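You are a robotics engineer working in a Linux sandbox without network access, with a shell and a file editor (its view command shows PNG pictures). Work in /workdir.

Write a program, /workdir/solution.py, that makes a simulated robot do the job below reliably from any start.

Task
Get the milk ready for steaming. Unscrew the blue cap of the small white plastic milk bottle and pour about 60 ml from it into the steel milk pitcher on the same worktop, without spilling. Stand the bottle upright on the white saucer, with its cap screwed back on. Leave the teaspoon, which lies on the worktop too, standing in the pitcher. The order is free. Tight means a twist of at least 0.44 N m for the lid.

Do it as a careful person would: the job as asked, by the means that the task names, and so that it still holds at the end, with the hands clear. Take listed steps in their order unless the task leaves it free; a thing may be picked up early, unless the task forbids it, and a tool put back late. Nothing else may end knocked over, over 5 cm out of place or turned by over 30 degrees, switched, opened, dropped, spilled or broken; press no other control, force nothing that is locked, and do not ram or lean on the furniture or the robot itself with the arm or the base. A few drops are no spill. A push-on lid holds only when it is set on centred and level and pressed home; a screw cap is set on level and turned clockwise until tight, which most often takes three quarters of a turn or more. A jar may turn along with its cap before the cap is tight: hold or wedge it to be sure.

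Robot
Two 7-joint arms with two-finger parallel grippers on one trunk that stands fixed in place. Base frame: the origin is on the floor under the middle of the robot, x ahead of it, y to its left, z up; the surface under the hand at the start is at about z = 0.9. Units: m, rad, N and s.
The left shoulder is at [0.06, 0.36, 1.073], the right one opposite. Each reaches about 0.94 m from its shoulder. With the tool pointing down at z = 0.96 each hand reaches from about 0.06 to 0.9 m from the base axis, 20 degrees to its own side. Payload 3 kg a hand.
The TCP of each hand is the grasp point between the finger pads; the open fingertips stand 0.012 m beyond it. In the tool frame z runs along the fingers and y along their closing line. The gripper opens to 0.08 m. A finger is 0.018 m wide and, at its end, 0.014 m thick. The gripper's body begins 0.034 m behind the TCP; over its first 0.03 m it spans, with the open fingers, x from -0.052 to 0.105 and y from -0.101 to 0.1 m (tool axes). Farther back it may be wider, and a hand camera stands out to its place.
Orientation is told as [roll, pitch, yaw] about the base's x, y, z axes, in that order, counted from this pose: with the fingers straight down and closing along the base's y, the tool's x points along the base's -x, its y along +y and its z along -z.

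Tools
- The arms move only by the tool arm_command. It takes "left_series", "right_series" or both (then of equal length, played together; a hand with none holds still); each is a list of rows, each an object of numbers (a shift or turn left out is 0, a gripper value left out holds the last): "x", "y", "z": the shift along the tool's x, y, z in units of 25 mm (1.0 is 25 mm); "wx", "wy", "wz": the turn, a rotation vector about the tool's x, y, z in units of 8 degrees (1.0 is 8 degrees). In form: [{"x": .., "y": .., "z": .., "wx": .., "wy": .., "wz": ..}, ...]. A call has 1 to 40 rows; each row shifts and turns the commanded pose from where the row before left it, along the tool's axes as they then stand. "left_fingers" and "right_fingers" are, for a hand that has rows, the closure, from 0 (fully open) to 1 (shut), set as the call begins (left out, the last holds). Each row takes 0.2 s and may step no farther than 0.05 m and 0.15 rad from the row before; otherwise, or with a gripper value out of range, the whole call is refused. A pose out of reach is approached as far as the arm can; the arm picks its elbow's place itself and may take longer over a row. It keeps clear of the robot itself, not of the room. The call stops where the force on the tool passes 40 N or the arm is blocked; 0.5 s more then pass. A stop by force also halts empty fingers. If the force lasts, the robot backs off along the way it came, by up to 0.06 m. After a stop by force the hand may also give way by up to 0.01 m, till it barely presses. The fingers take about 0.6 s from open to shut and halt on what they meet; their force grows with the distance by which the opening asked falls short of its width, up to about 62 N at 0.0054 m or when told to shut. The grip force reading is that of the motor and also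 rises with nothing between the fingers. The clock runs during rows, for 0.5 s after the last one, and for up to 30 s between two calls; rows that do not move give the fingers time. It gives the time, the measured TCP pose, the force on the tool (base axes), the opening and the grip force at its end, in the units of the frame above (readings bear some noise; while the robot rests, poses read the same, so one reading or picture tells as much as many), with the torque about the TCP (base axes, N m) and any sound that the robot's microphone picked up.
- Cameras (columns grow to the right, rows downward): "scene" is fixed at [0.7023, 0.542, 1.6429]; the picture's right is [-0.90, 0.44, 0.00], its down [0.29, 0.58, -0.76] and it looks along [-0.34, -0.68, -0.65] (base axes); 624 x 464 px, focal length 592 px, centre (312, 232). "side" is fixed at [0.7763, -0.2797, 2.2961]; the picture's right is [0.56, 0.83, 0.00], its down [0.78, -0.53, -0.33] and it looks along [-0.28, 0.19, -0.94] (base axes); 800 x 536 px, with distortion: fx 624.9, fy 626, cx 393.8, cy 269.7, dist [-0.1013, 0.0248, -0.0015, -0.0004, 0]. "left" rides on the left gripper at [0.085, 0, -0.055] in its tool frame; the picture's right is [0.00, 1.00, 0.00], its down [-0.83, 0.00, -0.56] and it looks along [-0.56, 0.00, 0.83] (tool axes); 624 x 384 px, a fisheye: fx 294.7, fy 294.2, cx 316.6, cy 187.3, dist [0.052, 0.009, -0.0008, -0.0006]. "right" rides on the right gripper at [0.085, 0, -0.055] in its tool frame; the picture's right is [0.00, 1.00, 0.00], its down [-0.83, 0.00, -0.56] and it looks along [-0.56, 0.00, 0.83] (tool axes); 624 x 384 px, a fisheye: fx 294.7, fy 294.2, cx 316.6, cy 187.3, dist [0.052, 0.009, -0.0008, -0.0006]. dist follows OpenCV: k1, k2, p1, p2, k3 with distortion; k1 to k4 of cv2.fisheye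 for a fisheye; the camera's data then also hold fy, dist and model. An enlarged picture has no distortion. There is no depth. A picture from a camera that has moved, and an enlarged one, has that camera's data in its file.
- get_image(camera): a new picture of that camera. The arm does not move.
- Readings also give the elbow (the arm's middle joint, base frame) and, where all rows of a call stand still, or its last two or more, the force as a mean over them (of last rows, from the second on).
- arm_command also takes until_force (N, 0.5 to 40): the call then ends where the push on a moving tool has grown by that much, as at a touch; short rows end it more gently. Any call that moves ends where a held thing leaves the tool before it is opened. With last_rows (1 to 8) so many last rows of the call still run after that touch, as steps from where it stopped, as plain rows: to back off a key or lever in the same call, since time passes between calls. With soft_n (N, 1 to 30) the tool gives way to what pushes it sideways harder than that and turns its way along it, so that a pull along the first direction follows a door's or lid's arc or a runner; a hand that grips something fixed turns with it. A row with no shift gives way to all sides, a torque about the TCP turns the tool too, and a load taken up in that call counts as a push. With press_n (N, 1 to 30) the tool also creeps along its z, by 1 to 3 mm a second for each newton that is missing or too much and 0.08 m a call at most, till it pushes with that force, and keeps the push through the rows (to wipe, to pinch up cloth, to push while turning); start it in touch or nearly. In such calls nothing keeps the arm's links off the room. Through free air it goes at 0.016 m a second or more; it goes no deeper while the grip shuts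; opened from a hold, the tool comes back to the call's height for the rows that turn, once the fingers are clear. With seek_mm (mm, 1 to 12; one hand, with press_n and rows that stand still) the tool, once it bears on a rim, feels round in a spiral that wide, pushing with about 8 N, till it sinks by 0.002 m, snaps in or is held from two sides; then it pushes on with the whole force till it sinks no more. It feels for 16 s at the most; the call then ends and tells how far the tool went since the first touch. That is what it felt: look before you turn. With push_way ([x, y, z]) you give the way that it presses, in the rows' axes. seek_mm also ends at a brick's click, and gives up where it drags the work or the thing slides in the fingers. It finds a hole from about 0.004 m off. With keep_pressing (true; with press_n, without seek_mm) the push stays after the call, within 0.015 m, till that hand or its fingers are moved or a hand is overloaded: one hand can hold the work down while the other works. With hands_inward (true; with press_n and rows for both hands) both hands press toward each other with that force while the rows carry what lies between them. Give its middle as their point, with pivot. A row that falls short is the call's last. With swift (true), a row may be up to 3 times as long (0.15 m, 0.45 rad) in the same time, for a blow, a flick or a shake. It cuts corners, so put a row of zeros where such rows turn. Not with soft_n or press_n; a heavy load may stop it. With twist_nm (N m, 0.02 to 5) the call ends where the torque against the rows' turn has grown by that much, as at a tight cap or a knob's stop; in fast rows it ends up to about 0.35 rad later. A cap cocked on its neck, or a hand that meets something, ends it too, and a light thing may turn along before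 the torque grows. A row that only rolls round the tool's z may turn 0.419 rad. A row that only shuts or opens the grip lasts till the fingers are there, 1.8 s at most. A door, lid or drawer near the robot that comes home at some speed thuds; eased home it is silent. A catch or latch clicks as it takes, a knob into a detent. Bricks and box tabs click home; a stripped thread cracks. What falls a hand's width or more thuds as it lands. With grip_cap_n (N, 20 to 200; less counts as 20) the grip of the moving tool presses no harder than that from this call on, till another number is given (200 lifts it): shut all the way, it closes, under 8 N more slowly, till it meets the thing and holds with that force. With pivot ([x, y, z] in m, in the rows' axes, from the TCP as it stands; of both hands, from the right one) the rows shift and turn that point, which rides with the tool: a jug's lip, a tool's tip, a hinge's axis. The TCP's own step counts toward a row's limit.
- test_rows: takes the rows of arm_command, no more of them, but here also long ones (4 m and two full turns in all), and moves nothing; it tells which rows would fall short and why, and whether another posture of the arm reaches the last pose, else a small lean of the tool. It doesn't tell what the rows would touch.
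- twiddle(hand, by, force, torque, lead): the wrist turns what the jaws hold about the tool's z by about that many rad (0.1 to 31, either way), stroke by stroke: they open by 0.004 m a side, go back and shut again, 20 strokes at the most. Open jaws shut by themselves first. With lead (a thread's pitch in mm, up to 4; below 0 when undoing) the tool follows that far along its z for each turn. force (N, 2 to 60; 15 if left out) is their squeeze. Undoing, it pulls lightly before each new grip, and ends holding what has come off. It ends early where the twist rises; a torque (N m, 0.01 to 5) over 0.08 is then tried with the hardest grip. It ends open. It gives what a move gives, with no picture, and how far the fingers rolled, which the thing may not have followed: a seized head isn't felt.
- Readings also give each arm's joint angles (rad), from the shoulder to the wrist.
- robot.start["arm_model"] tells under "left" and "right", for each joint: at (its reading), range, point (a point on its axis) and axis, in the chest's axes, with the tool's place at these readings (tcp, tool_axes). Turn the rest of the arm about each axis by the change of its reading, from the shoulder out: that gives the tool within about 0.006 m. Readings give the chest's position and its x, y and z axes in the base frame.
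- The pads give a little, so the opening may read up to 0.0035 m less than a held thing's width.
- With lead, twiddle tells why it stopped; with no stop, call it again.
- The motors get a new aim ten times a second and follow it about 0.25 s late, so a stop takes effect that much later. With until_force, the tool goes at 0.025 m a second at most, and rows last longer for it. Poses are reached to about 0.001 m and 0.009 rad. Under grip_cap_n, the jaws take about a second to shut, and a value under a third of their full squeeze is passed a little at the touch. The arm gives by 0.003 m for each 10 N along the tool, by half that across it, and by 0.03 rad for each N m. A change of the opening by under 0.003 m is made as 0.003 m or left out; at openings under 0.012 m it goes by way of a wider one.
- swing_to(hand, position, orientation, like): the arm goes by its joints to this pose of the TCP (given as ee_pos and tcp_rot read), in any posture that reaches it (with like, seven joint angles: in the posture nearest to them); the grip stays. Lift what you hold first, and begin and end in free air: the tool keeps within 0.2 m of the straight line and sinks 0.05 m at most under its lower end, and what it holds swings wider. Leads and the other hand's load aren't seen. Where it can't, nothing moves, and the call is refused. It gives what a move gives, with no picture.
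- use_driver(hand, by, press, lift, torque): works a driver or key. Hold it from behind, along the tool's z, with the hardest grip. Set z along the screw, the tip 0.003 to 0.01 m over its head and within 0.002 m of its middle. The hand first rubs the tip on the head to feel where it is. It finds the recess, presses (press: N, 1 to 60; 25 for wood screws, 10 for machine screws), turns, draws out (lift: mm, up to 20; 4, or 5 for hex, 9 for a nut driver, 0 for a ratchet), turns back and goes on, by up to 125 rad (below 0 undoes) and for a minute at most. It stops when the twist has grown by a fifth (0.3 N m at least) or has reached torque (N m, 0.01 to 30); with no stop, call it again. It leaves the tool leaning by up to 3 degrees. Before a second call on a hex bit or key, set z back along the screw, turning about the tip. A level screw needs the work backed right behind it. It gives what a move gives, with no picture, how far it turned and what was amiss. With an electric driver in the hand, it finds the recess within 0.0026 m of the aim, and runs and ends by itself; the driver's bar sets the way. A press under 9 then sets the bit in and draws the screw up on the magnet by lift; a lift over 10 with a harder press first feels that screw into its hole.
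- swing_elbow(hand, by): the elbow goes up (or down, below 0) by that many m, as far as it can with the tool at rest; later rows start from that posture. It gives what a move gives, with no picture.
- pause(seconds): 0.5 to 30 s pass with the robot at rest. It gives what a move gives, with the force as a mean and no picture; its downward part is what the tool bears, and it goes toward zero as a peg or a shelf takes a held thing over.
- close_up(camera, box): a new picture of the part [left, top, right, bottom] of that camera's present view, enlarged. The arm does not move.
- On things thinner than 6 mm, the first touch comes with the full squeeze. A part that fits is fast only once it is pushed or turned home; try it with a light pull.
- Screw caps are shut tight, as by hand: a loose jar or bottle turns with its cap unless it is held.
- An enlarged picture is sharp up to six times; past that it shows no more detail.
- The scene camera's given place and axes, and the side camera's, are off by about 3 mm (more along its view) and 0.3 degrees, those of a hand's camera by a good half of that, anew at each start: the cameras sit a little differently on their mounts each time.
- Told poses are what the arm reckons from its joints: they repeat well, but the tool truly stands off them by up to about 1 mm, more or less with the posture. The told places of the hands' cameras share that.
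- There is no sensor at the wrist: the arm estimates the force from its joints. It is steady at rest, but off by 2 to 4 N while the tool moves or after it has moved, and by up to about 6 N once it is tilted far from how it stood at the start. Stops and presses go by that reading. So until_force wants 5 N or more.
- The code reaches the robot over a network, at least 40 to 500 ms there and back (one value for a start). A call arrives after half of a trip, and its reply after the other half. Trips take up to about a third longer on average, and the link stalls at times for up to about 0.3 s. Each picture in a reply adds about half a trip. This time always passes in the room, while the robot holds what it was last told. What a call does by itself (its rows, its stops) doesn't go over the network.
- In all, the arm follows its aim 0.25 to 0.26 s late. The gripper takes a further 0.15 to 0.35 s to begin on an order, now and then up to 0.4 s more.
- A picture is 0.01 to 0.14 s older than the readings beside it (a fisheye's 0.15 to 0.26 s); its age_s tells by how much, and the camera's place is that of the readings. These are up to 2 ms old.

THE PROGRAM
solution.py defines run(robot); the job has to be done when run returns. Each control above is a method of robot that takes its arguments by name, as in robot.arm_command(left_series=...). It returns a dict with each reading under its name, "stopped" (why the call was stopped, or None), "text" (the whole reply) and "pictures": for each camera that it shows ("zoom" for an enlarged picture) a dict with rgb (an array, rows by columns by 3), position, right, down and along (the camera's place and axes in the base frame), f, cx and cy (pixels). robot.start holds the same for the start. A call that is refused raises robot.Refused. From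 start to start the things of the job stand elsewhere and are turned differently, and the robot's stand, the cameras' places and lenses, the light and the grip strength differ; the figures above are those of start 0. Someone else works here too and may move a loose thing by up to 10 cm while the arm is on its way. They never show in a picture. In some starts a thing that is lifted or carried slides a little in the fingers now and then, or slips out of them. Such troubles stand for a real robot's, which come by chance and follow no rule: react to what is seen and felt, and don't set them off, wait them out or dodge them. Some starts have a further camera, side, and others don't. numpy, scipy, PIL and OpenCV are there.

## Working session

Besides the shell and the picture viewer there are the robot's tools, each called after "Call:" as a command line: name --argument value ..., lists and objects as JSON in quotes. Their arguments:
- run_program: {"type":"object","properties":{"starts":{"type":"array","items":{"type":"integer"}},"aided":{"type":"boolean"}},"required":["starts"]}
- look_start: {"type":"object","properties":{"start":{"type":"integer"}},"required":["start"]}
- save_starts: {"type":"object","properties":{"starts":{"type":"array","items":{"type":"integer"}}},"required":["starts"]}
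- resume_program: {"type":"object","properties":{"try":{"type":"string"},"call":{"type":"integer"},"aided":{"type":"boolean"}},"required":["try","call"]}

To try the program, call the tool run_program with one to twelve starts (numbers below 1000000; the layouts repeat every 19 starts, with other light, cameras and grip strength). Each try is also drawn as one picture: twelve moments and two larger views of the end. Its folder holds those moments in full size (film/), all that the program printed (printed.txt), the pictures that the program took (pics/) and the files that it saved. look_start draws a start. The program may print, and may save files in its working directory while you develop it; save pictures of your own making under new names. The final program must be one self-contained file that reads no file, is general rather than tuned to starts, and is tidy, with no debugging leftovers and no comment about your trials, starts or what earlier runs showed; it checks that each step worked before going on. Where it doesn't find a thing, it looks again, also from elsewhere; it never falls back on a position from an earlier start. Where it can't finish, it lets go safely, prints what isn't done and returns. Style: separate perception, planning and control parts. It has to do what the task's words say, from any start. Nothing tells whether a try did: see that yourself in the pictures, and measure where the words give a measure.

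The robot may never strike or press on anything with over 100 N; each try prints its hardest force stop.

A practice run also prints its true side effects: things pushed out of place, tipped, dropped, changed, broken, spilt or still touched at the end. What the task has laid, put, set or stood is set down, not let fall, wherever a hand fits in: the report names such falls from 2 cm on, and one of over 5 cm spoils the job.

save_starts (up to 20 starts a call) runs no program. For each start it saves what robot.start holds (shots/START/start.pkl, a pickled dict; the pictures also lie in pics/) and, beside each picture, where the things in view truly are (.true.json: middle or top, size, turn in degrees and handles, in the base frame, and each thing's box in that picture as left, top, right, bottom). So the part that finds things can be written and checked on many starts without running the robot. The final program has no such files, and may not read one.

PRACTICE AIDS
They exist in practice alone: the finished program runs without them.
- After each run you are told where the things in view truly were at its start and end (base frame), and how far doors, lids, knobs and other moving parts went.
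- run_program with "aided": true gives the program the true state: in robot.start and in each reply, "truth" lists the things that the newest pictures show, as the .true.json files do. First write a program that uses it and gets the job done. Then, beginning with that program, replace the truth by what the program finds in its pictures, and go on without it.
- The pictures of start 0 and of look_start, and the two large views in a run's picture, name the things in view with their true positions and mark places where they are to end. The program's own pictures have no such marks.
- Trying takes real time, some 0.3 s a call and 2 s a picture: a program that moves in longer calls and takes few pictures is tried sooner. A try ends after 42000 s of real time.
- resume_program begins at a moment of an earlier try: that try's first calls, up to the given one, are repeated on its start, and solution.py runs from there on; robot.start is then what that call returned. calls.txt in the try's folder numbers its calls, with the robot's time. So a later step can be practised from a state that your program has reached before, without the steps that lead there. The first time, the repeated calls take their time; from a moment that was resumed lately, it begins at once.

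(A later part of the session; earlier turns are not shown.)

```bash
cd /workdir/dev; cat s_d.py
```

```text
# ======================================================================================= planning

CAP_GRASP, SAUCER_FLOOR, PITCHER_FLOOR = 0.1535, 0.008, 0.005
CRUISE, CARRY, SPOON_CARRY = 1.16, 1.19, 1.21
# The height of a hand while the thing in it rests on the worktop.
RESTING = {'bottle': TABLE + CAP_GRASP, 'spoon': TABLE + 0.016}
TARGET_ML = 60
TILTS = np.radians(np.arange(20, 91, 2.5))
NO_LOAD = np.zeros((0, 4))
PARK = {'left': pose_at([0.38, 0.48, 1.4]), 'right': pose_at([0.42, -0.55, 1.37])}
# Where the bottle's lip is while both hands work on it, and the right hand's pose for that.
MEETING = np.array([0.52, 0.0455, 1.242])
STATION = pose_at(MEETING - [0, 0.0055, 0.092], np.pi / 2, np.pi / 2)
# The right hand comes from afar, so that its elbow stays up and its shoulder keeps clear of its stops.
WAY_IN = [pose_at([0.66, -0.2, 1.26], 0.8), shifted(STATION, -0.09 * Y)]
STAND_BY = pose_at([0.52, 0.14, 1.36])
ASIDE = pose_at([0.52, -0.48, 1.38], 1.0, np.pi / 2)
SWEEP = [np.array([x, y, TABLE, 0]) for x in (0.4, 0.62, 0.84) for y in (0.17, -0.05, -0.27)]
SURVEY = [{'left': pose_at([x, 0.12, z], heading, pitch), 'right': pose_at([x, -0.22, z], -heading, pitch)}
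          for x, z, heading, pitch in ((0.42, 1.27, 0, -0.35), (0.48, 1.28, 1.0, -0.2), (0.56, 1.24, 0, -0.25),
                                       (0.64, 1.25, -1.4, -0.3), (0.72, 1.19, 0, 0))]
# Pinches of the spoon: how far from its middle, then the hand's heading, pitch, roll and skew in degrees.
# To stand the spoon, the hand has to pinch it squarely and lean well back over its end; to carry it, any pinch
# will do. A spoon that lies almost out of reach is taken by its nearer end.
PINCHES = {'stand': ([-0.032], [180], [-35, -42, -28], [0], [0]),
           'carry': ([-0.02, -0.005, 0.01], [0, 180], [0, 15, -15, 30, -30, 42, -42], [0, 10, -10, 20, -20],
                     [0, 20, -20, 40, -40]),
           'reach': ([-0.06, -0.05, -0.035, 0.045, 0.056], [0, 180], [35, 42, 48, -35, -42], [0, 5, -5],
                     [0, 20, -20, 40, -40])}
# Rakes of the spoon: how far from its middle, the way of the stroke and its swing in degrees, and for the hand
# whether it faces back and by how many degrees it leans into the stroke.
RAKES = ([-0.02, -0.035, -0.05, 0], [90, -90], [0, 20, -20, 40, -40], [(0, 0), (0, 20), (0, 35), (0, 48), (1, 0), (1, 15)])
# For each thing held over the pitcher: the sides (in degrees) and distances from which the other hand may watch.
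LOOKOUTS = {'body': (range(-105, 106, 15), (0.27, 0.32)), 'spoon': (range(-180, 180, 15), (0.3, 0.4, 0.5))}
BOTTLE_BALLS = [(-0.006, 0.025), (-0.022, 0.028), (-0.05, 0.039), (-0.075, 0.039), (-0.1, 0.039), (-0.128, 0.045)]
LOAD_BALLS = {'bottle': BOTTLE_BALLS, 'body': BOTTLE_BALLS, 'cap': [(-0.008, 0.024)],
              'spoon': [(0.013, 0.015), (0.03, 0.015), (0.05, 0.007), (0.065, 0.007), (0.08, 0.007)]}


class Hold:
    """How a hand holds the bottle (by its cap), the bottle's body, the cap or the spoon.

    Each has its z axis up when it is upright, and its origin at the cap's top, the bottle's lip or
    the spoon's tip."""

    def __init__(self, name, pose, axes, origin):
        self.name, self.axes, self.origin = name, axes_of(pose).T @ axes, to_tool(pose, origin)
        self.balls = np.array([np.r_[self.origin + z * self.axes[:, 2], radius] for z, radius in LOAD_BALLS[name]])

    def place(self, pose):
        """The thing's axes and origin with the hand at this pose."""
        return axes_of(pose) @ self.axes, to_base(pose, self.origin)

    def pose_for(self, origin, heading, tilt=0.0, spin=0.0):
        """The hand's pose that puts the thing there, with its top tilted toward the heading."""
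        axes = turn(Z, heading) @ turn(Y, tilt) @ turn(Z, spin) @ self.axes.T
        return pose_of(origin - axes @ self.origin, axes, heading)


BODY_HOLD = Hold('body', STATION, turn(Z, np.pi / 2), MEETING)


def cylinders_of(name, place):
    """Upright cylinders (x, y, radius, top) that cover a thing."""
    parts = {'bottle': [(0, 0.037, 0.125), (0, 0.023, CAP_TOP)],
             'lying bottle': [(along, 0.04, 2 * BOTTLE_RADIUS) for along in (-0.05, -0.005, 0.04)],
             'saucer': [(0, SAUCER_RADIUS, 0.018)],
             'cap': [(0, CAP_RADIUS, CAP_HEIGHT)],
             'pitcher': [(0, 0.042, 0.05), (0, 0.035, RIM_HEIGHT), (0.028, 0.012, RIM_HEIGHT),
                         (-0.046, 0.011, 0.095), (-0.066, 0.011, 0.09)],
             'spoon': [(along, 0.016, 0.014) for along in np.linspace(-0.056, 0.056, 5)]}[name]
    return [np.r_[(place[:3] + along * level(place[3]))[:2], radius, place[2] + top]
            for along, radius, top in parts]


class Room:
    """What is known of the worktop: where the things on it are, and how much room there is."""

    def __init__(self, places, bare, open_space):
        self.places, self.bare, self.open_space = places, bare, open_space

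    def clearance(self, balls, ignore=()):
        """The least distance from the balls to the things."""
        x, y, radius, top = np.array([part for name, place in self.places.items() if name not in ignore
                                      for part in cylinders_of(name, place)] + [(0, 0, 0, 0)]).T
        sideways = np.maximum(np.hypot(balls[:, :1] - x, balls[:, 1:2] - y) - radius, 0)
        return (np.hypot(sideways, np.maximum(balls[:, 2:3] - top, 0)) - balls[:, 3:]).min()

    def crowding(self, balls):
        """A cost for coming near the clutter, whose height isn't known."""
        gap = self.open_space[WORKTOP.cells(balls)] - balls[:, 3]
        low = np.clip((1.26 - (balls[:, 2] - balls[:, 3])) / 0.12, 0, 1)
        return 12 * np.max(low * np.clip(1 - gap / 0.07, 0, None) ** 2)

    def hazard(self, balls):
        """How many times worse a fall of these balls would be than one onto open worktop."""
        return np.interp(self.clearance(balls * [1, 1, 0, 1]), [0.01, 0.08], [4, 1])

    def free_spots(self, radius):
        """Bare spots in front of the robot with this much room around them."""
        spots = np.array(list(itertools.product(np.arange(0.42, 0.71, 0.04), np.arange(-0.24, 0.17, 0.04), [TABLE])))
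        return [spot for spot in spots if self.bare[WORKTOP.cells(spot)] > radius
                and self.clearance(np.r_[spot, radius][None]) > 0]


class Arm:
    """The kinematics of one arm, which follows a path with as little motion of its joints as it can."""

    def __init__(self, start, hand):
        model, chest = start['arm_model'][hand], np.array(start['chest axes']).T
        self.at = np.array(model['at'])
        self.low, self.high = np.array(model['range']).T
        self.points = np.array(model['point']) @ chest.T + start['chest position']
        self.spindles = np.array([unit(chest @ axis) for axis in model['axis']])
        self.tcp = chest @ model['tcp'] + start['chest position']
        self.axes = Rotation.from_matrix(chest @ np.array(model['tool_axes']).T).as_matrix()
        self.shoulder = self.points[0]
        self.side = 1 if hand == 'left' else -1

    def forward(self, joints):
        turns = Rotation.from_rotvec(self.spindles * (joints - self.at)[:, None]).as_matrix()
        rotation, offset, points, spindles = np.eye(3), np.zeros(3), np.empty((7, 3)), np.empty((7, 3))
        for i in range(7):
            points[i], spindles[i] = rotation @ self.points[i] + offset, rotation @ self.spindles[i]
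            rotation = rotation @ turns[i]
            offset = points[i] - rotation @ self.points[i]
        return rotation @ self.tcp + offset, rotation @ self.axes, points, spindles

    def inverse(self, pose, joints):
        """The joints near these that reach the pose; None if there are none."""
        goal = axes_of(pose)
        for _ in range(12):
            tcp, axes, points, spindles = self.forward(joints)
            error = np.r_[pose[:3] - tcp, 0.3 * Rotation.from_matrix(goal @ axes.T).as_rotvec()]
            if np.linalg.norm(error) < 0.001:
                return joints
            jacobian = np.vstack([np.cross(spindles, tcp - points).T, 0.3 * spindles.T])
            step = jacobian.T @ np.linalg.solve(jacobian @ jacobian.T + 2e-4 * np.eye(6), error)
            joints = np.clip(joints + step * min(1, 0.4 / np.abs(step).max()), self.low + 0.05, self.high - 0.05)
        return None

    def forearm(self, joints):
        """Balls that cover the arm from the elbow to the wrist."""
        _, _, points, spindles = self.forward(joints)
        back, out, radius = FOREARM_BALLS.T[..., None]
        return np.hstack([points[5] + self.side * (back * spindles[4] - out * spindles[5]), radius])

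    def elbow_sag(self, joints):
        """How much higher the elbow could be with the hand where it is."""
        elbow, wrist = self.forward(joints)[2][[3, 5]] - self.shoulder
        axis = unit(wrist)
        out = elbow - (elbow @ axis) * axis
        return np.linalg.norm(out) * np.hypot(*axis[:2]) - out[2]

    def trace(self, joints, poses):
        """How strained the arm gets along these poses, and balls that cover its forearm on the way."""
        strain, balls = 0, []
        for pose in poses:
            joints = self.inverse(pose, joints)
            if joints is None:
                return None
            margin = min((joints - self.low).min(), (self.high - joints).min(), joints[3] - 0.4, abs(joints[5]) + 0.1)
            strain = max(strain, 3 * max(0, 1 - margin / 0.4) ** 2)
            balls.append(self.forearm(joints))
        return strain, np.vstack(balls)

    def wound(self, pose):
        """The same pose, with its heading counted so that the wrist can turn to it."""
        middle = bearing(pose[:3] - self.shoulder) - self.side * np.pi / 4
        return np.r_[pose[:3], middle + wrap(pose[3] - middle), pose[4:]]

    def stretch(self, pose):
        along = axes_of(pose)[:, 2]
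        way = pose[:3] - 0.207 * along - self.shoulder
        return np.linalg.norm(way - 0.088 * unit(way - (way @ along) * along))

    def drawn_in(self, pose):
        """The pose, moved toward the shoulder as far as it takes to reach it with ease."""
        while self.stretch(pose) > 0.7 and apart(pose, self.shoulder) > 0.3:
            pose = shifted(pose, 0.005 * level(bearing(self.shoulder - pose[:3])))
        return pose

    def route(self, start, goal, height):
        """Poses that lead from one pose to another: up to this height, across and down."""
        if apart(start, goal) < 0.03 and np.abs(goal - start)[3:].max() < 0.3:
            return [goal]
        ends = [self.drawn_in(np.r_[at_height(pose, max(pose[2], height)), pose[3:]]) for pose in (start, goal)]
        farthest = max(np.linspace(*ends, 9)[1:-1], key=self.stretch)
        detour = [self.drawn_in(farthest)] * int(self.stretch(farthest) > 0.705)
        return [ends[0]] * int(start[2] < height - 0.01) + detour + [ends[1]] * int(goal[2] < height - 0.01) + [goal]


def densely(poses, stride=0.04, swing=0.2):
    return [poses[0]] + [pose for first, second in zip(poses, poses[1:])
                         for pose in np.linspace(first, second, steps_between(first, second, stride, swing) + 1)[1:]]


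def without_repeats(poses):
    """The poses, less those that hardly differ from the next."""
    return [first for first, second in zip(poses, poses[1:])
            if np.abs((second - first) * [1, 1, 1, 0.1, 0.1, 0.1]).max() > 0.006] + poses[-1:]


class Option:
    """One way to do a step: the poses that a hand goes through, and what speaks against it."""

    def __init__(self, hand, poses, cost, load=NO_LOAD, gap=0.08, ignore=(), height=CRUISE, **details):
        self.hand, self.poses, self.cost = hand, poses, cost
        self.load, self.gap, self.ignore, self.height = load, gap, ignore, height
        self.route = None
        self.__dict__.update(details)

    def balls(self, poses):
        own = np.vstack([HAND_BALLS, NO_LOAD if self.gap is None else finger_balls(self.gap), self.load])
        return np.vstack([balls_at(pose, own) for pose in poses])

    def follow(self, before, after):
        """Carries the poses along with a thing that has moved from one place to another."""
        swing = wrap(after[3] - before[3])
        self.poses = [np.r_[after[:3] + turn(Z, swing) @ (pose[:3] - before[:3]), pose[3] + swing, pose[4:]]
                      for pose in self.poses]

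    def adapt(self, before, after):
        """Changes the poses so that a thing that has slid from one hold to another still gets there."""
        for i, pose in enumerate(self.poses):
            axes, origin = before.place(pose)
            self.poses[i] = pose_of(origin - axes @ after.axes.T @ after.origin, axes @ after.axes.T, pose[3])


def least_gap(first, second):
    return (cdist(first[:, :3], second[:, :3]) - first[:, 3:] - second[:, 3]).min(initial=np.inf)


class Planner:
    """Lists the ways to do each step, and ranks them."""

    def __init__(self, start):
        self.arms = {hand: Arm(start, hand) for hand in HANDS}
        self.room, self.used_lookouts = None, []

    def rough_cost(self, option, avoid):
        """The cost of an option as far as the hand's own poses tell it; infinite if it can't be done."""
        arm = self.arms[option.hand]
        if max(arm.stretch(pose) for pose in option.poses) > 0.716:
            return np.inf
        balls = option.balls(densely(option.poses, 0.025))
        gap = min(self.room.clearance(balls, option.ignore), least_gap(balls, avoid) - 0.025)
        return option.cost + 6 * max(0, 1 - gap / 0.025) ** 2 + self.room.crowding(balls) if gap > 0.002 else np.inf

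    def rank(self, options, state, avoid, enough=12):
        """The options that the arms can carry out from their present (pose, joints), best first.

        `avoid` holds, for each hand, the balls that it has to keep clear of."""
        rough = [(self.rough_cost(option, avoid[option.hand]), option) for option in options]
        ranked = []
        for least, option in sorted(rough, key=lambda entry: entry[0]):
            if least == np.inf or len(ranked) >= enough and least > min(each.cost for each in ranked):
                break
            arm, (pose, joints) = self.arms[option.hand], state[option.hand]
            if np.abs(option.poses[0] - pose)[3] > 0.01:
                unwind = arm.wound(option.poses[0]) - option.poses[0]
                option.poses = [each + unwind for each in option.poses]
            option.route = arm.route(pose, option.poses[0], option.height)
            path = densely([pose] + option.route + option.poses[1:])[1:]
            traced = arm.trace(joints, path)
            if traced is not None:
                strain, forearm = traced
                balls, others = np.vstack([option.balls(path), forearm]), avoid[option.hand]
                gap = min(self.room.clearance(forearm), headroom(forearm))
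                if least_gap(balls, others) > 0.01 and least_gap(forearm, others) > 0.03 and gap > 0.01:
                    option.cost = least + 0.5 * self.room.crowding(balls) + strain + 8 * max(0, 1 - gap / 0.05) ** 2
                    ranked.append(option)
        return sorted(ranked, key=lambda option: option.cost)

    def facing(self, hand, point):
        return bearing(point[:3] - self.arms[hand].shoulder)

    def swept(self, option, joints, hold):
        """Balls that cover an arm and what it holds during an option."""
        traced = self.arms[option.hand].trace(joints, densely(option.poses))
        return np.vstack([option.balls(option.poses), *(balls_at(pose, hold.balls) for pose in option.poses),
                          traced[1] + [0, 0, 0, 0.012] if traced else NO_LOAD])

    def carries(self, option, start, hold):
        """Routes to an option's first pose, the better the less harm a fall of the held thing could do.

        They lead across to a turning point, up or down there, and on."""
        goal, floor, routes = option.poses[0], RESTING[hold.name], [option.route]
        side = level(bearing(goal - start) + np.pi / 2)
        for lift, share, bow in itertools.product((0.028, 0.045, 0.13), (0, 0.25, 0.5, 0.75, 1), (0, 0.12, -0.12)):
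            first, last = [np.r_[at_height(pose, max(pose[2], floor + lift)), pose[3:]] for pose in (start, goal)]
            via = shifted(start + share * (goal - start), bow * side)
            turning = [np.r_[at_height(via, end[2]), via[3], end[4:]] for end in (first, last)]
            routes.append([first, *turning, last, goal])
        for poses in map(without_repeats, routes):
            path = densely([start] + poses)
            risk = sum(np.linalg.norm((two - one)[:3]) * (one[2] + two[2] - 2 * floor)
                       * self.room.hazard(balls_at((one + two) / 2, hold.balls)) for one, two in zip(path, path[1:]))
            yield Option(option.hand, poses, 40 * risk + 0.1 * len(poses), hold.balls, 2 * CAP_RADIUS, ['saucer'])

    def viewpoints(self, hand, place, load, attempt):
        """Poses from which a hand looks down at a place, from elsewhere at each attempt."""
        height = 1.2 + 0.07 * (attempt // 3)
        back, aside = ((0, 0), (0.03, 0.1), (0.03, -0.1), (0.12, 0), (-0.06, -0.1), (-0.06, 0.1))[attempt]
        for swing in np.radians([0, 30, -30, 60, -60]):
            heading = self.facing(hand, place) + swing
            position = at_height(place, height) + aside * level(heading + np.pi / 2) - back * level(heading)
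            yield Option(hand, [self.arms[hand].drawn_in(pose_at(position, heading))], abs(swing), load,
                         ignore=list(self.room.places), height=height)

    def lookouts(self, option, hold):
        """Poses, not used before, from which the other hand sees into the pitcher during an option."""
        pitcher, (sides, reaches) = self.room.places['pitcher'], LOOKOUTS[hold.name]
        blockers = np.vstack([balls_at(pose, HAND_BALLS) for pose in option.poses[:2]] + self.used_lookouts)
        for side, slope, reach in itertools.product(np.radians(sides), np.radians([52, 60]), reaches):
            way = level(option.heading + side)
            eye = pitcher[:3] + 0.07 * Z + reach * (np.cos(slope) * way + np.sin(slope) * Z)
            if least_gap(np.linspace(np.r_[eye, 0], np.r_[pitcher[:3] + RIM_HEIGHT * Z, 0.02], 12), blockers) > 0:
                pose = pose_at(np.zeros(3), bearing(-way), np.radians(68) - slope)
                spout = max(0, 1 - abs(wrap(bearing(-way) - pitcher[3])) / 1.0)
                cost = abs(abs(side) - 1.1) + spout + 4 * slope + 5 * reach
                yield Option(other(option.hand), [shifted(pose, eye - to_base(pose, CAMERA))], cost,
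                             gap=2 * CAP_RADIUS, height=1.28, eye=np.r_[eye, 0.03])

    # ---- the bottle, by its cap

    def cap_pitch(self, hand, *places):
        """The least pitch of the hand with which it reaches the cap at all these places, or None."""
        for pitch in 0, 0.25, 0.5:
            poses = [pose_at(at_height(place, place[2] + CAP_GRASP + 0.03), self.facing(hand, place), pitch)
                     for place in places]
            if max(self.arms[hand].stretch(pose) for pose in poses) < 0.707:
                return pitch
        return None

    def cap_grasps(self, hand, name, onward):
        """Grasps from above of the cap, which lies loose or sits on the bottle."""
        place = self.room.places[name]
        height, pitch = {'bottle': (CAP_GRASP, self.cap_pitch(hand, place, *onward) or 0), 'cap': (0.0135, 0)}[name]
        for swing in np.radians([0, 25, -25, 50, -50, 80, -80, 110, -110]):
            grasp = pose_at(place[:3] + height * Z, self.facing(hand, place) + swing, pitch)
            hover = self.arms[hand].drawn_in(shifted(grasp, 0.09 * Z))
            yield Option(hand, [hover, shifted(grasp, 0.03 * Z), grasp], abs(swing), gap=0.07, ignore=[name])

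    def offering(self, hold):
        """The way for the left hand to hold the bottle out to the right one."""
        pose = hold.pose_for(MEETING + (CAP_TOP - BOTTLE_HEIGHT) * Z, -np.pi / 2)
        return Option('left', [pose], 0, hold.balls, 2 * CAP_RADIUS, height=pose[2])

    def body_grasps(self):
        """Grasps from above, with the right hand, of the bottle that has fallen over."""
        place = self.room.places['lying bottle']
        lip = place[:3] + (BOTTLE_HEIGHT - CAP_TOP / 2) * level(place[3]) + BOTTLE_RADIUS * Z
        for spin in np.radians([0, 15, -15, 30, -30]):
            grasp = BODY_HOLD.pose_for(lip, place[3], np.pi / 2, spin)
            back = -axes_of(grasp)[:, 2]
            hover = self.arms['right'].drawn_in(shifted(grasp, 0.07 * back + 0.12 * Z))
            yield Option('right', [hover, shifted(grasp, 0.07 * back), grasp], 3 * abs(spin), ignore=['lying bottle'])

    def settings(self, hand, hold, spots):
        """Ways to put what a hand holds down on one of the (spot, cost)."""
        height, tilt, swings = {'bottle': (CAP_TOP, 0, 60), 'cap': (CAP_HEIGHT, 0, 60),
                                'spoon': (SPOON_TIP[2], np.pi / 2, 180)}[hold.name]
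        for (spot, cost), swing in itertools.product(spots, np.radians(np.arange(-swings, swings + 1, 30))):
            heading = self.facing(hand, spot) + swing
            place = np.r_[spot, heading + np.pi]
            end = hold.pose_for(spot + height * Z - SPOON_TIP[0] * np.sin(tilt) * level(heading), heading, tilt)
            hover = self.arms[hand].drawn_in(shifted(end, 0.035 * Z))
            total = cost + 0.5 * abs(wrap(end[3] - self.facing(hand, spot)))
            if hold.name == 'spoon':
                total += min(self.rough_cost(grasp, NO_LOAD) for grasp in self.spoon_grasps(place, 'stand'))
            yield Option(hand, [hover, shifted(end, 0.018 * Z), end], total, hold.balls, 2 * CAP_RADIUS,
                         ['saucer'] * bool(spot[2] > TABLE), CARRY, place=place)

    def relay_spots(self, radius, goal):
        """Roomy spots that both hands reach, the nearer to a goal the better."""
        spots = [(spot, 8 * apart(spot, goal) + 20 * max(0, 0.14 - self.room.clearance(np.r_[spot, 0][None])))
                 for spot in self.room.free_spots(radius)
                 if all(self.cap_pitch(hand, spot) == 0 for hand in HANDS)]
        return sorted(spots, key=lambda entry: entry[1])[:12]

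    # ---- pouring

    def pour_pose(self, hold, heading, tilt):
        """The pose that tilts the bottle so far, with its lip as low over the pitcher as is safe."""
        pitcher = self.room.places['pitcher']
        ahead, _, up = (turn(Z, heading) @ turn(Y, tilt)).T
        mouth = pitcher[:3] + RIM_HEIGHT * Z - 0.013 * level(heading) - LIP_RADIUS * ahead
        walls = [ring(wall_radius(z) + 0.001, z) for z in np.arange(0.03, RIM_HEIGHT, 0.005)]
        handle = [(-x, y, 0.094) for x in np.arange(0.03, 0.078, 0.004) for y in (-0.008, 0, 0.008)]
        surface = pitcher[:3] + np.vstack(walls + [rim(-np.pi, np.pi, 120), handle]) @ turn(Z, pitcher[3]).T
        for rise in np.arange(0.016, 0.2, 0.001):
            way = surface - mouth - rise * Z
            height = way @ up + BOTTLE_HEIGHT
            radial = np.linalg.norm(np.cross(way, up), axis=1) - np.interp(height, *BOTTLE_PROFILE)
            beyond = np.maximum(-height, height - BOTTLE_HEIGHT)
            if np.hypot(np.maximum(radial, 0), np.maximum(beyond, 0)).min() > 0.006:
                break
        return hold.pose_for(mouth + rise * Z, heading, tilt), rise

    def pours(self, hold, joints):
        """Ways to pour, from one side of the pitcher after another, that leave room for the left hand to watch."""
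        pitcher = self.room.places['pitcher']
        for swing in np.radians(np.arange(10, 121, 10)):
            heading = self.facing('right', pitcher) + swing
            poses, rises = zip(*[self.pour_pose(hold, heading, tilt) for tilt in np.radians([20, 40, 60, 85])])
            entry = hold.pose_for(at_height(hold.place(poses[0])[1], MEETING[2] - 0.02), heading, 0.15)
            stretch = max(self.arms['right'].stretch(pose) for pose in poses)
            cost = abs(swing - 1.0) + 200 * rises[2] + 20 * max(0, stretch - 0.55)
            pour = Option('right', [entry, *poses], cost, gap=0.072, ignore=['spoon'], height=entry[2], heading=heading)
            swept = self.swept(pour, joints, hold)
            pour.cost += max(7, min([np.inf] + [self.rough_cost(each, swept) for each in self.lookouts(pour, hold)]))
            yield pour

    # ---- the spoon

    def spoon_grasps(self, spoon, kind):
        """Pinches of a spoon that lies at this place."""
        for hand, along, *angles in itertools.product(HANDS, *PINCHES[kind]):
            flip, pitch, roll, skew = np.radians(angles)
            gap = (0.046 if along > 0.03 else 0.022) + 0.03 * abs(np.tan(skew))
            grasp = pose_at(np.zeros(3), spoon[3] + flip + skew, pitch, roll)
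            corners = itertools.product((-0.009, 0.009), (-gap / 2 - 0.014, gap / 2 + 0.014), [0.012])
            lift = 0.001 - to_base(grasp, np.array(list(corners)))[:, 2].min()
            pinch = to_base(grasp, np.array([0.009 * np.sign(pitch), 0, 0.012]))
            if pinch[2] + lift > max(spoon_height(along) - 0.002, 0.0011):
                continue
            middle = spoon[:3] + along * level(spoon[3])
            grasp = shifted(grasp, middle - at_height(pinch, -lift))
            if headroom(balls_at(grasp, HAND_BALLS)) < 0.002:
                continue
            tip = middle + (SPOON_TIP[0] - along) * level(spoon[3] + skew) + SPOON_TIP[2] * Z
            hold = Hold('spoon', grasp, turn(Z, spoon[3] + skew + np.pi) @ turn(Y, np.pi / 2), tip)
            hover = self.arms[hand].drawn_in(shifted(grasp, 0.14 * Z))
            cost = 8 * abs(skew) + 6 * abs(roll) + 2 * abs(angles[1] - PINCHES[kind][2][0]) / 57 + 10 * abs(along)
            swept = hold.balls[:2] * [1, 1, 1, 0.6] if skew else NO_LOAD
            yield Option(hand, [hover, shifted(grasp, 0.025 * Z), grasp], cost, swept, gap, ['spoon'], SPOON_CARRY,
                         hold=hold)

    def spoon_rakes(self, spoon):
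        """Ways to draw a spoon that can't be pinched toward open worktop, with the shut fingers set down beyond it."""
        for hand, along, side, swing, (flip, lean) in itertools.product(HANDS, *RAKES):
            way, lean = spoon[3] + np.radians(side + swing), np.radians(lean)
            start = pose_at(np.zeros(3), way + np.pi * flip, lean if flip else -lean)
            edge = to_base(start, np.array([0.009 if flip else -0.009, 0, 0.012]))
            beyond = spoon_half_width(along) + spoon_height(along) * np.tan(lean) + 0.004 + 0.0003 * abs(swing)
            start = shifted(start, spoon[:3] + along * level(spoon[3]) - beyond * level(way) + 0.001 * Z - edge)
            stroke = (beyond + 0.06) * level(way)
            end = np.r_[spoon[:3] + stroke, 0]
            if headroom(balls_at(start, HAND_BALLS)) < 0.002 or self.room.bare[WORKTOP.cells(end)] < 0.02:
                continue
            cost = (0.02 * abs(swing) + 30 * abs(along - RAKES[0][0]) + 20 * max(0, apart(end, MEETING) - 0.15)
                    + 40 * max(0, 0.14 - self.room.clearance(end[None], ['spoon'])))
            hover = self.arms[hand].drawn_in(shifted(start, 0.14 * Z))
            yield Option(hand, [hover, shifted(start, 0.025 * Z), start, shifted(start, stroke)], cost, gap=0,
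                         ignore=['spoon'], stroke=stroke)

    def spoon_standings(self, hand, hold):
        """Ways to stand the held spoon on the pitcher's floor, leaning a little."""
        pitcher = self.room.places['pitcher']
        for swing in np.radians(np.arange(-180, 180, 20)):
            heading = self.facing(hand, pitcher) + swing
            end = hold.pose_for(pitcher[:3] + PITCHER_FLOOR * Z - 0.02 * level(heading), heading, np.radians(9))
            up = hold.place(end)[0][:, 2]
            yield Option(hand, [shifted(end, 0.125 * up), shifted(end, 0.015 * up), end], 0.3 * abs(swing),
                         gap=None, height=SPOON_CARRY, heading=heading)


def bottle_capacity(tilt):
    """The ml that stay in the bottle at this tilt."""
    heights = np.linspace(0, BOTTLE_HEIGHT, 200)
    radius = np.interp(heights, *BOTTLE_PROFILE) - 0.001
    cut = np.clip(((heights - BOTTLE_HEIGHT) / np.tan(tilt) + radius[-1]) / radius, -1, 1)
    return np.mean(radius ** 2 * (np.arccos(cut) - cut * np.sqrt(1 - cut ** 2))) * BOTTLE_HEIGHT * 1e6


class Dosing:
    """Steers the bottle's tilt so that the flow eases off as the pitcher fills."""

    def __init__(self, tilt, clock, poured):
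        self.capacities = np.array([bottle_capacity(each) for each in TILTS])
        self.tilt, self.clock, self.poured = tilt, clock, poured

    def update(self, clock, poured):
        """Takes a new reading and sets the next tilt. If the target will be met before the next
        reading, tells in how many seconds the bottle has to start tilting back."""
        cycle, gain = clock - self.clock, max(poured - self.poured, 0)
        self.clock, self.poured = clock, poured
        flow, missing = gain / cycle, TARGET_ML - poured
        wait = missing / max(flow, 0.1) - 0.15 * cycle
        if wait < cycle:
            return max(wait, 0)
        wanted = np.clip(missing / (2.5 * cycle), 2, 8)
        capacity = np.interp(self.tilt, TILTS, self.capacities) - np.clip(gain + 2.5 * (wanted - flow), -5, 20)
        self.tilt = min(np.interp(-capacity, -self.capacities, TILTS), self.tilt + np.radians(8))
        return None
```

```bash
cd /workdir/dev; cat s_e.py s_f.py | head -420
```

```text
# ======================================================================================== control

class Trouble(Exception):
    """A step didn't work."""


class Body:
    """Moves the robot's arms, fingers and cameras, and keeps its latest readings."""

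    def __init__(self, robot):
        self.robot, self.readings = robot, robot.start
        self.heading = dict.fromkeys(HANDS, 0.0)
        self.trim = dict.fromkeys(HANDS, np.zeros(6))
        self.hold = dict.fromkeys(HANDS)

    def call(self, control, **arguments):
        try:
            reply = getattr(self.robot, control)(**arguments)
        except self.robot.Refused as refusal:
            raise Trouble(f'the robot refused a call ({refusal})') from refusal
        if 'left_ee_pos' in reply:
            self.readings = reply
        return reply

    def pose(self, hand):
        axes = Rotation.from_euler('xyz', self.readings[hand + '_tcp_rot']).as_matrix() @ DOWN
        return pose_of(self.readings[hand + '_ee_pos'], axes, self.heading[hand])

    def joints(self, hand):
        return np.array(self.readings[hand + '_joint angles'])

    def state(self):
        return {hand: (self.pose(hand), self.joints(hand)) for hand in HANDS}

    def gap(self, hand):
        return self.readings[hand + '_finger_gap']

    def holds(self, hand):
        return self.hold[hand] and self.hold[hand].name

    def holder(self, name):
        return next((hand for hand in HANDS if self.holds(hand) == name), None)

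    def load(self, hand):
        return self.hold[hand].balls if self.hold[hand] else NO_LOAD

    def balls(self, hand):
        return balls_at(self.pose(hand), np.vstack([HAND_BALLS, finger_balls(self.gap(hand)), self.load(hand)]))

    def rows(self, hand, poses):
        rows = []
        for first, second in zip([self.pose(hand)] + poses, poses):
            axes = axes_of(first)
            shift = (second - first)[:3] @ axes / 0.025
            swing = Rotation.from_matrix(axes.T @ axes_of(second)).as_rotvec() / np.radians(8)
            rows.append(dict(zip(('x', 'y', 'z', 'wx', 'wy', 'wz'), map(float, [*shift, *swing]))))
        return rows

    def can_follow(self, hand, poses):
        """Whether the robot itself finds that the hand can go through these poses."""
        path = densely([self.pose(hand)] + poses, 0.3, 0.7)[1:]
        try:
            reply = self.call('test_rows', **{hand + '_series': self.rows(hand, path)})
        except Trouble:
            return False
        return 'would fall short' not in reply['text']

    def play(self, paths, **options):
        """Takes the hands through equally long lists of poses, a row each; tells why they stopped."""
        count = len(next(iter(paths.values())))
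        for first in range(0, count, 40):
            parts = {hand: path[first:first + 40] for hand, path in paths.items()}
            reply = self.call('arm_command', **options,
                              **{hand + '_series': self.rows(hand, part) for hand, part in parts.items()})
            self.heading.update({hand: part[-1][3] for hand, part in parts.items()})
            if reply['stopped']:
                return reply['stopped']
        return None

    def eased(self, hand, poses, pace, count=None):
        """Poses for the rows that lead through these, gently starting and stopping at each."""
        path = []
        for first, second in zip([self.pose(hand)] + poses, poses):
            rows = count or steps_between(first, second, 0.031 * pace, 0.093 * pace) + 1
            path += [first + (second - first) * (1 - np.cos(np.pi * k / rows)) / 2 for k in range(1, rows + 1)]
        return path

    def move(self, hand, *poses, pace=1.0):
        pace *= {'body': 0.55, 'bottle': 0.7, 'spoon': 0.8}.get(self.holds(hand), 1)
        stopped = self.play({hand: self.eased(hand, list(poses), pace) + [poses[-1]]})
        miss = self.pose(hand) - poses[-1]
        if stopped or np.linalg.norm(miss[:3]) > 0.006 or np.linalg.norm(miss[3:]) > 0.06:
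            raise Trouble(f'the {hand} hand did not get where it was sent ({stopped or "it fell short"})')

    def move_both(self, goals):
        count = max(len(self.eased(hand, [goal], 1.0)) for hand, goal in goals.items())
        stopped = self.play({hand: self.eased(hand, [goal], 1.0, count) + [goal] for hand, goal in goals.items()})
        if stopped:
            raise Trouble(f'the hands were stopped ({stopped})')

    def touch(self, hand, goal, force, stride=0.002):
        """Moves slowly toward a pose until the hand meets something; tells whether it did."""
        start = self.pose(hand)
        path = list(np.linspace(start, goal, steps_between(start, goal, stride, 0.05) + 1)[1:])
        stopped = self.play({hand: path}, until_force=force)
        if stopped and 'as much as was asked' not in stopped:
            raise Trouble(f'the {hand} hand was stopped ({stopped})')
        return bool(stopped)

    def fingers(self, hand, gap, force=200, rows=5):
        self.call('arm_command', **{hand + '_series': [{'x': 0}] * rows, hand + '_fingers': 1 - gap / 0.08},
                  grip_cap_n=force)

    def grips(self, hand, least, most):
        """Whether the fingers press on something whose width lies between these two."""
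        return least < self.gap(hand) < most and self.readings[hand + '_gripper_force'] > 10

    def twiddle(self, hand, **arguments):
        before = self.joints(hand)[6]
        reply = self.call('twiddle', hand=hand, **arguments)
        self.heading[hand] += (self.joints(hand)[6] - before) * (1 if hand == 'left' else -1)
        return reply

    def seen(self, picture, hand):
        own = np.vstack([HAND_BALLS[:7], finger_balls(self.gap(hand)), self.load(hand)])
        hidden = np.vstack([balls_at(self.pose(hand), own), self.balls(other(hand))])
        return View(picture, hand, self.trim[hand]).hide(hidden)

    def look(self, hand):
        return self.seen(self.call('get_image', camera=hand)['pictures'][hand], hand)

    def zoom(self, wide, point, radius):
        """An enlarged picture of what lies around a point in a hand's wide view; None if out of sight."""
        middle, half = wide.project(point), radius / wide.pixel_size(point)
        size = np.array(wide.grey.shape[::-1])
        if ((middle < 0.3 * half) | (middle > size - 0.3 * half)).any():
            return None
        return self.zoom_box(wide.camera, np.r_[np.maximum(middle - half, 0), np.minimum(middle + half, size)])

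    def zoom_box(self, hand, box):
        return self.seen(self.call('close_up', camera=hand, box=[int(edge) for edge in box])['pictures']['zoom'], hand)


# ============================================================================================ job

LOOK_RADIUS = {'bottle': 0.05, 'lying bottle': 0.11, 'pitcher': 0.07, 'saucer': 0.085, 'spoon': 0.095, 'cap': 0.05}
GOOD_FIT = {'bottle': 0.45, 'lying bottle': 0.34, 'pitcher': 0.4, 'saucer': 0.4, 'spoon': 0.33, 'cap': 0.4}
HELD_FIT, LEVEL_FIT, HANDLE_CONTRAST = 0.4, 0.22, 0.25
# For each hold: the openings of the fingers between which it is sound, and the force of the grip.
GRIPS = {'bottle': (0.03, 0.046, 45), 'cap': (0.036, 0.046, 45), 'body': (0.058, 0.074, 50),
         'spoon': (0.0008, 0.03, 60)}
MAY_SHARE_A_PLACE = {'bottle': ['saucer', 'lying bottle'], 'lying bottle': ['saucer', 'bottle', 'spoon'],
                     'saucer': ['bottle'], 'cap': ['saucer'], 'pitcher': ['spoon'], 'spoon': []}
OTHER_POSTURE = {'bottle': 'lying bottle', 'lying bottle': 'bottle'}
ATTEMPTS = 7


class Job:
    """The steps of the job. Each takes up the work from wherever a trouble has left it."""

    def __init__(self, robot):
        self.body, self.planner = Body(robot), Planner(robot.start)
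        self.places, self.in_doubt, self.span = {}, set(), None
        self.cap_is_tight = True
        self.spoon_grip = None
        self.levels = []

    # ---- looking

    def survey(self):
        """Looks over the whole worktop with both hands."""
        body, wides, zooms = self.body, [], []
        body.move_both({hand: pose_at([body.pose(hand)[0], SURVEY[0][hand][1], 1.31]) for hand in HANDS})
        for stop in SURVEY:
            body.move_both(stop)
            for hand in HANDS:
                wides.append(body.look(hand))
                if not stop[hand][3]:
                    zooms.append(body.zoom_box(hand, (160, 0, 472, 300)))
        views, body.trim = wides + zooms, calibrate(wides)
        for view in views:
            view.mount(body.trim[view.camera])
        bare = bare_worktop(wides)
        self.span = front, back = worktop_span(bare)
        for name in 'bottle', 'saucer', 'pitcher', 'spoon':
            guesses = self.plausible(name, search(name, views, (front, -0.45), (back - 0.05, 0.36)))
            fits = [max((refine(name, view, guess) for view in views), key=lambda found: found[1])
                    for guess in guesses]
            if not fits:
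                raise Trouble(f'the {name} is not to be seen')
            self.places[name] = max(fits, key=lambda found: min(found[1], GOOD_FIT[name]))[0]
        self.planner.room = Room(self.places, *map_worktop(bare, self.places.values()))

    def plausible(self, name, guesses):
        """The guesses at a thing's place that lie on the worktop, where no other thing is.

        The worktop's edge looks like a spoon's handle, so the spoon is taken to lie well clear of it."""
        taken = [place for each, place in self.places.items() if each not in [name, *MAY_SHARE_A_PLACE[name]]]
        front, back = self.span[0] + (0.045 if name == 'spoon' else 0.015), self.span[1] - 0.015
        return [self.resting(name, guess) for guess in guesses
                if front < guess[0] < back and all(apart(guess, place) > 0.035 for place in taken)]

    def resting(self, name, place):
        on_saucer = name != 'saucer' and 'saucer' in self.places and apart(place, self.places['saucer']) < 0.04
        return np.r_[at_height(place, TABLE + SAUCER_FLOOR * on_saucer), place[3]]

    def spot(self, name, hand, near):
        """Finds a thing near a place in a hand's present view; tells whether it did."""
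        wide = self.body.look(hand)
        for guesses in lambda: [near], lambda: self.plausible(name, search(name, [wide], near - 0.14, near + 0.14, 3)):
            for guess in guesses():
                close = self.body.zoom(wide, guess[:3] + OUTLINES[name][0][0][0, 2] * Z, LOOK_RADIUS[name])
                place, fit = refine(name, close, guess) if close else (None, 0)
                if fit > GOOD_FIT[name]:
                    self.places[name] = place
                    self.in_doubt.discard(name)
                    return True
        return False

    def find(self, name, hand):
        """Looks for a thing from one side after another, and then all over the worktop."""
        last = self.places[name]
        sweep = [(place, 0) for place in sorted(SWEEP, key=lambda place: apart(place, last))]
        self.in_doubt.add(name)
        for place, attempt in [(last, 0), (last, 1), (last, 2), *sweep, (last, 3), (last, 4), (last, 5)]:
            option = self.choose(self.planner.viewpoints(hand, place, self.body.load(hand), attempt), needed=False)
            if not option:
                continue
            self.go(option)
            if self.spot(name, hand, place):
                return
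            if name in OTHER_POSTURE and self.spot(OTHER_POSTURE[name], hand, place):
                del self.places[name]
                raise Trouble(f'the {name} has turned out to be the {OTHER_POSTURE[name]}')
        raise Trouble(f'the {name} is not to be seen')

    def measure(self, hand, eye):
        """Sees with a hand's camera how the bottle or the cap lies in the fingers; tells whether it could."""
        body = self.body
        hold, pose = body.hold[hand], body.pose(hand)
        axes, origin = hold.place(pose)
        view = body.zoom(body.look(eye), origin - 0.008 * Z, 0.04)
        axes, origin, fit = locate_held(hold.name, view, axes, origin, axes_of(pose)[:, 1]) if view else (0, 0, 0)
        if fit > HELD_FIT:
            body.hold[hand] = Hold(hold.name, pose, axes, origin)
        return fit > HELD_FIT

    def mind_load(self, option):
        """Trims an option to how the bottle or the cap now lies in the fingers."""
        before = self.body.hold[option.hand]
        if before and before.name != 'spoon' and self.measure(option.hand, option.hand):
            option.adapt(before, self.body.hold[option.hand])

    def still_there(self, name, option, eye):
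        """Whether the thing that an option aims at is seen in its place. Trims the option to it."""
        before = self.places[name]
        if not self.spot(name, eye, before):
            self.in_doubt.add(name)
            return False
        after = self.places[name]
        if apart(before, after) + (0.02 if name == 'pitcher' else 0.06) * abs(wrap(after[3] - before[3])) > 0.012:
            return False
        option.follow(before, np.r_[after[:3], before[3]] if name in ROUND_TOPS else after)
        return True

    def watch_pitcher(self, option, needed):
        """Posts the other hand where it sees into the pitcher while an option is carried out."""
        planner, hold = self.planner, self.body.hold[option.hand]
        swept = planner.swept(option, self.body.joints(option.hand), hold)
        lookout = self.choose(planner.lookouts(option, hold), swept, needed)
        if needed or lookout and lookout.cost < 10:
            self.go(lookout)
            planner.used_lookouts.append(lookout.eye)
            if not self.still_there('pitcher', option, lookout.hand):
                raise Trouble('the pitcher is not where it was')

    # ---- getting about

    def choose(self, options, avoid=NO_LOAD, needed=True):
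        """The best option that the robot can carry out."""
        body, arms = self.body, self.planner.arms
        avoid = {other(hand): np.vstack([avoid, body.balls(hand), arms[hand].forearm(body.joints(hand))])
                 for hand in HANDS}
        for option in self.planner.rank(options, body.state(), avoid)[:12]:
            if body.can_follow(option.hand, option.route + option.poses[1:]):
                return option
        if needed:
            raise Trouble('no clear way was found')
        return None

    def raise_elbow(self, hand):
        """Brings up an elbow that has sunk, so that the forearm stays over the clutter."""
        sag = self.planner.arms[hand].elbow_sag(self.body.joints(hand))
        if sag > 0.015:
            self.body.call('swing_elbow', hand=hand, by=float(sag))

    def go(self, option):
        """Takes a hand to an option's first pose; what it has lifted off the worktop is carried low."""
        body, hand, low = self.body, option.hand, None
        self.raise_elbow(hand)
        if body.holds(hand) in RESTING:
            low = self.choose(self.planner.carries(option, body.pose(hand), body.hold[hand]), needed=False)
        body.move(hand, *(low.route + low.poses[1:] if low else option.route))

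    def travel(self, hand, goal, height):
        start = self.body.pose(hand)
        if np.abs(start - goal).max() > 0.01:
            self.raise_elbow(hand)
            self.body.move(hand, *self.planner.arms[hand].route(start, goal, height))

    def park(self, *hands):
        for hand in hands:
            self.travel(hand, PARK[hand], 1.3)

    def approach(self, name, options, hand):
        """Takes a hand along the best option to its last pose but one, with an eye on the thing."""
        hidden_before = False
        for _ in range(6):
            if name in self.in_doubt:
                self.find(name, hand)
            option = self.choose(options())
            if option.hand != hand:
                self.park(hand)
            hand = option.hand
            self.go(option)
            self.mind_load(option)
            if self.still_there(name, option, hand):
                if not self.body.hold[hand]:
                    self.body.fingers(hand, option.gap)
                self.body.move(hand, option.poses[1], pace=0.7)
                if self.still_there(name, option, hand) or hidden_before and name in self.in_doubt:
                    self.in_doubt.discard(name)
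                    return option
                hidden_before = name in self.in_doubt
                self.body.move(hand, option.poses[0], pace=0.7)
        raise Trouble(f'the {name} does not stay in place')

    def take(self, hand, hold):
        """Shuts a hand, and makes sure that it has the thing."""
        least, most, force = GRIPS[hold.name]
        self.body.fingers(hand, 0, force, rows=9)
        if not self.body.grips(hand, least, most):
            self.body.fingers(hand, min(most + 0.02, 0.08))
            raise Trouble(f'the {hand} hand did not get hold of the {hold.name}')
        self.body.hold[hand] = hold

    def put_down(self, option):
        """Ends a setting: lowers the held thing till it stands, lets go and draws the hand away."""
        body, hand, name = self.body, option.hand, self.body.holds(option.hand)
        body.move(hand, shifted(option.poses[2], 0.008 * Z), pace=0.6)
        if not body.touch(hand, shifted(option.poses[2], -0.012 * Z), 7.0):
            raise Trouble(f'the {name} met nothing to stand on')
        body.hold[hand] = None
        self.places[name] = option.place * [1, 1, 1, name == 'spoon']
        body.fingers(hand, body.gap(hand) + 0.018 if name == 'spoon' else 0.07)
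        body.move(hand, shifted(body.pose(hand), 0.035 * Z), pace=0.7)

    def put_aside(self, hand, goal):
        """Puts what a hand holds down where either hand can take it to the goal."""
        hold = self.body.hold[hand]
        spots = self.planner.relay_spots(0.1 if hold.name == 'spoon' else 0.07, goal)
        option = self.choose(self.planner.settings(hand, hold, spots))
        self.go(option)
        self.mind_load(option)
        self.put_down(option)

    # ---- the bottle

    def lift(self, name, hand, *onward):
        """Takes the loose cap, or the bottle by its cap, such that the hand also reaches the places that follow."""
        body = self.body
        option = self.approach(name, lambda: self.planner.cap_grasps(hand, name, onward), hand)
        if body.touch(hand, option.poses[2], 8.0) and body.pose(hand)[2] > option.poses[2][2] + 0.003:
            raise Trouble(f'the {hand} hand met something on its way down to the cap')
        pose = body.pose(hand)
        self.take(hand, Hold(name, pose, turn(Z, pose[3]), self.places[name][:3] + ROUND_TOPS[name][1] * Z))
        del self.places[name]
        body.move(hand, shifted(pose, 0.028 * Z), pace=0.5)
        self.measure(hand, hand)

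    def raise_fallen_bottle(self):
        """If the bottle lies on its side, takes it with the right hand and brings it upright to the meeting place."""
        body = self.body
        if 'lying bottle' in self.places:
            self.park('left')
            option = self.approach('lying bottle', self.planner.body_grasps, 'right')
            if body.touch('right', option.poses[2], 8.0, 0.003) and body.pose('right')[2] > option.poses[2][2] + 0.006:
                raise Trouble('the right hand met something on its way down to the bottle')
            self.take('right', BODY_HOLD)
            del self.places['lying bottle']
            body.move('right', option.poses[1], pace=0.7)
            self.travel('right', WAY_IN[0], WAY_IN[0][2])
            body.move('right', WAY_IN[1], STATION)

    def bring_bottle(self, hand, *onward):
        """Gets the closed bottle to hang from this hand, from the other one or from the worktop."""
        body = self.body
        if not self.cap_is_tight:
            raise Trouble('the open bottle has been dropped')
        if not body.holder('bottle') and self.planner.cap_pitch(hand, self.places['bottle']) is None:
            self.park(hand)
            self.lift('bottle', other(hand))
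        if body.holds(other(hand)) == 'bottle':
            self.put_aside(other(hand), onward[0])
        if body.holds(hand) != 'bottle':
            self.park(other(hand))
            self.lift('bottle', hand, *onward)

    def hand_over(self):
        """Gives the bottle that hangs from the left hand to the right one, which takes it by its body."""
        body = self.body
        self.park('right')
        option = self.choose([self.planner.offering(body.hold['left'])])
        self.go(option)
        self.mind_load(option)
        body.move('left', option.poses[0])
        body.fingers('right', 0.08, rows=1)
        body.move('right', *WAY_IN)
        body.move('right', STATION, pace=0.5)
        self.take('right', Hold('body', body.pose('right'), turn(Z, np.pi / 2), MEETING))
```

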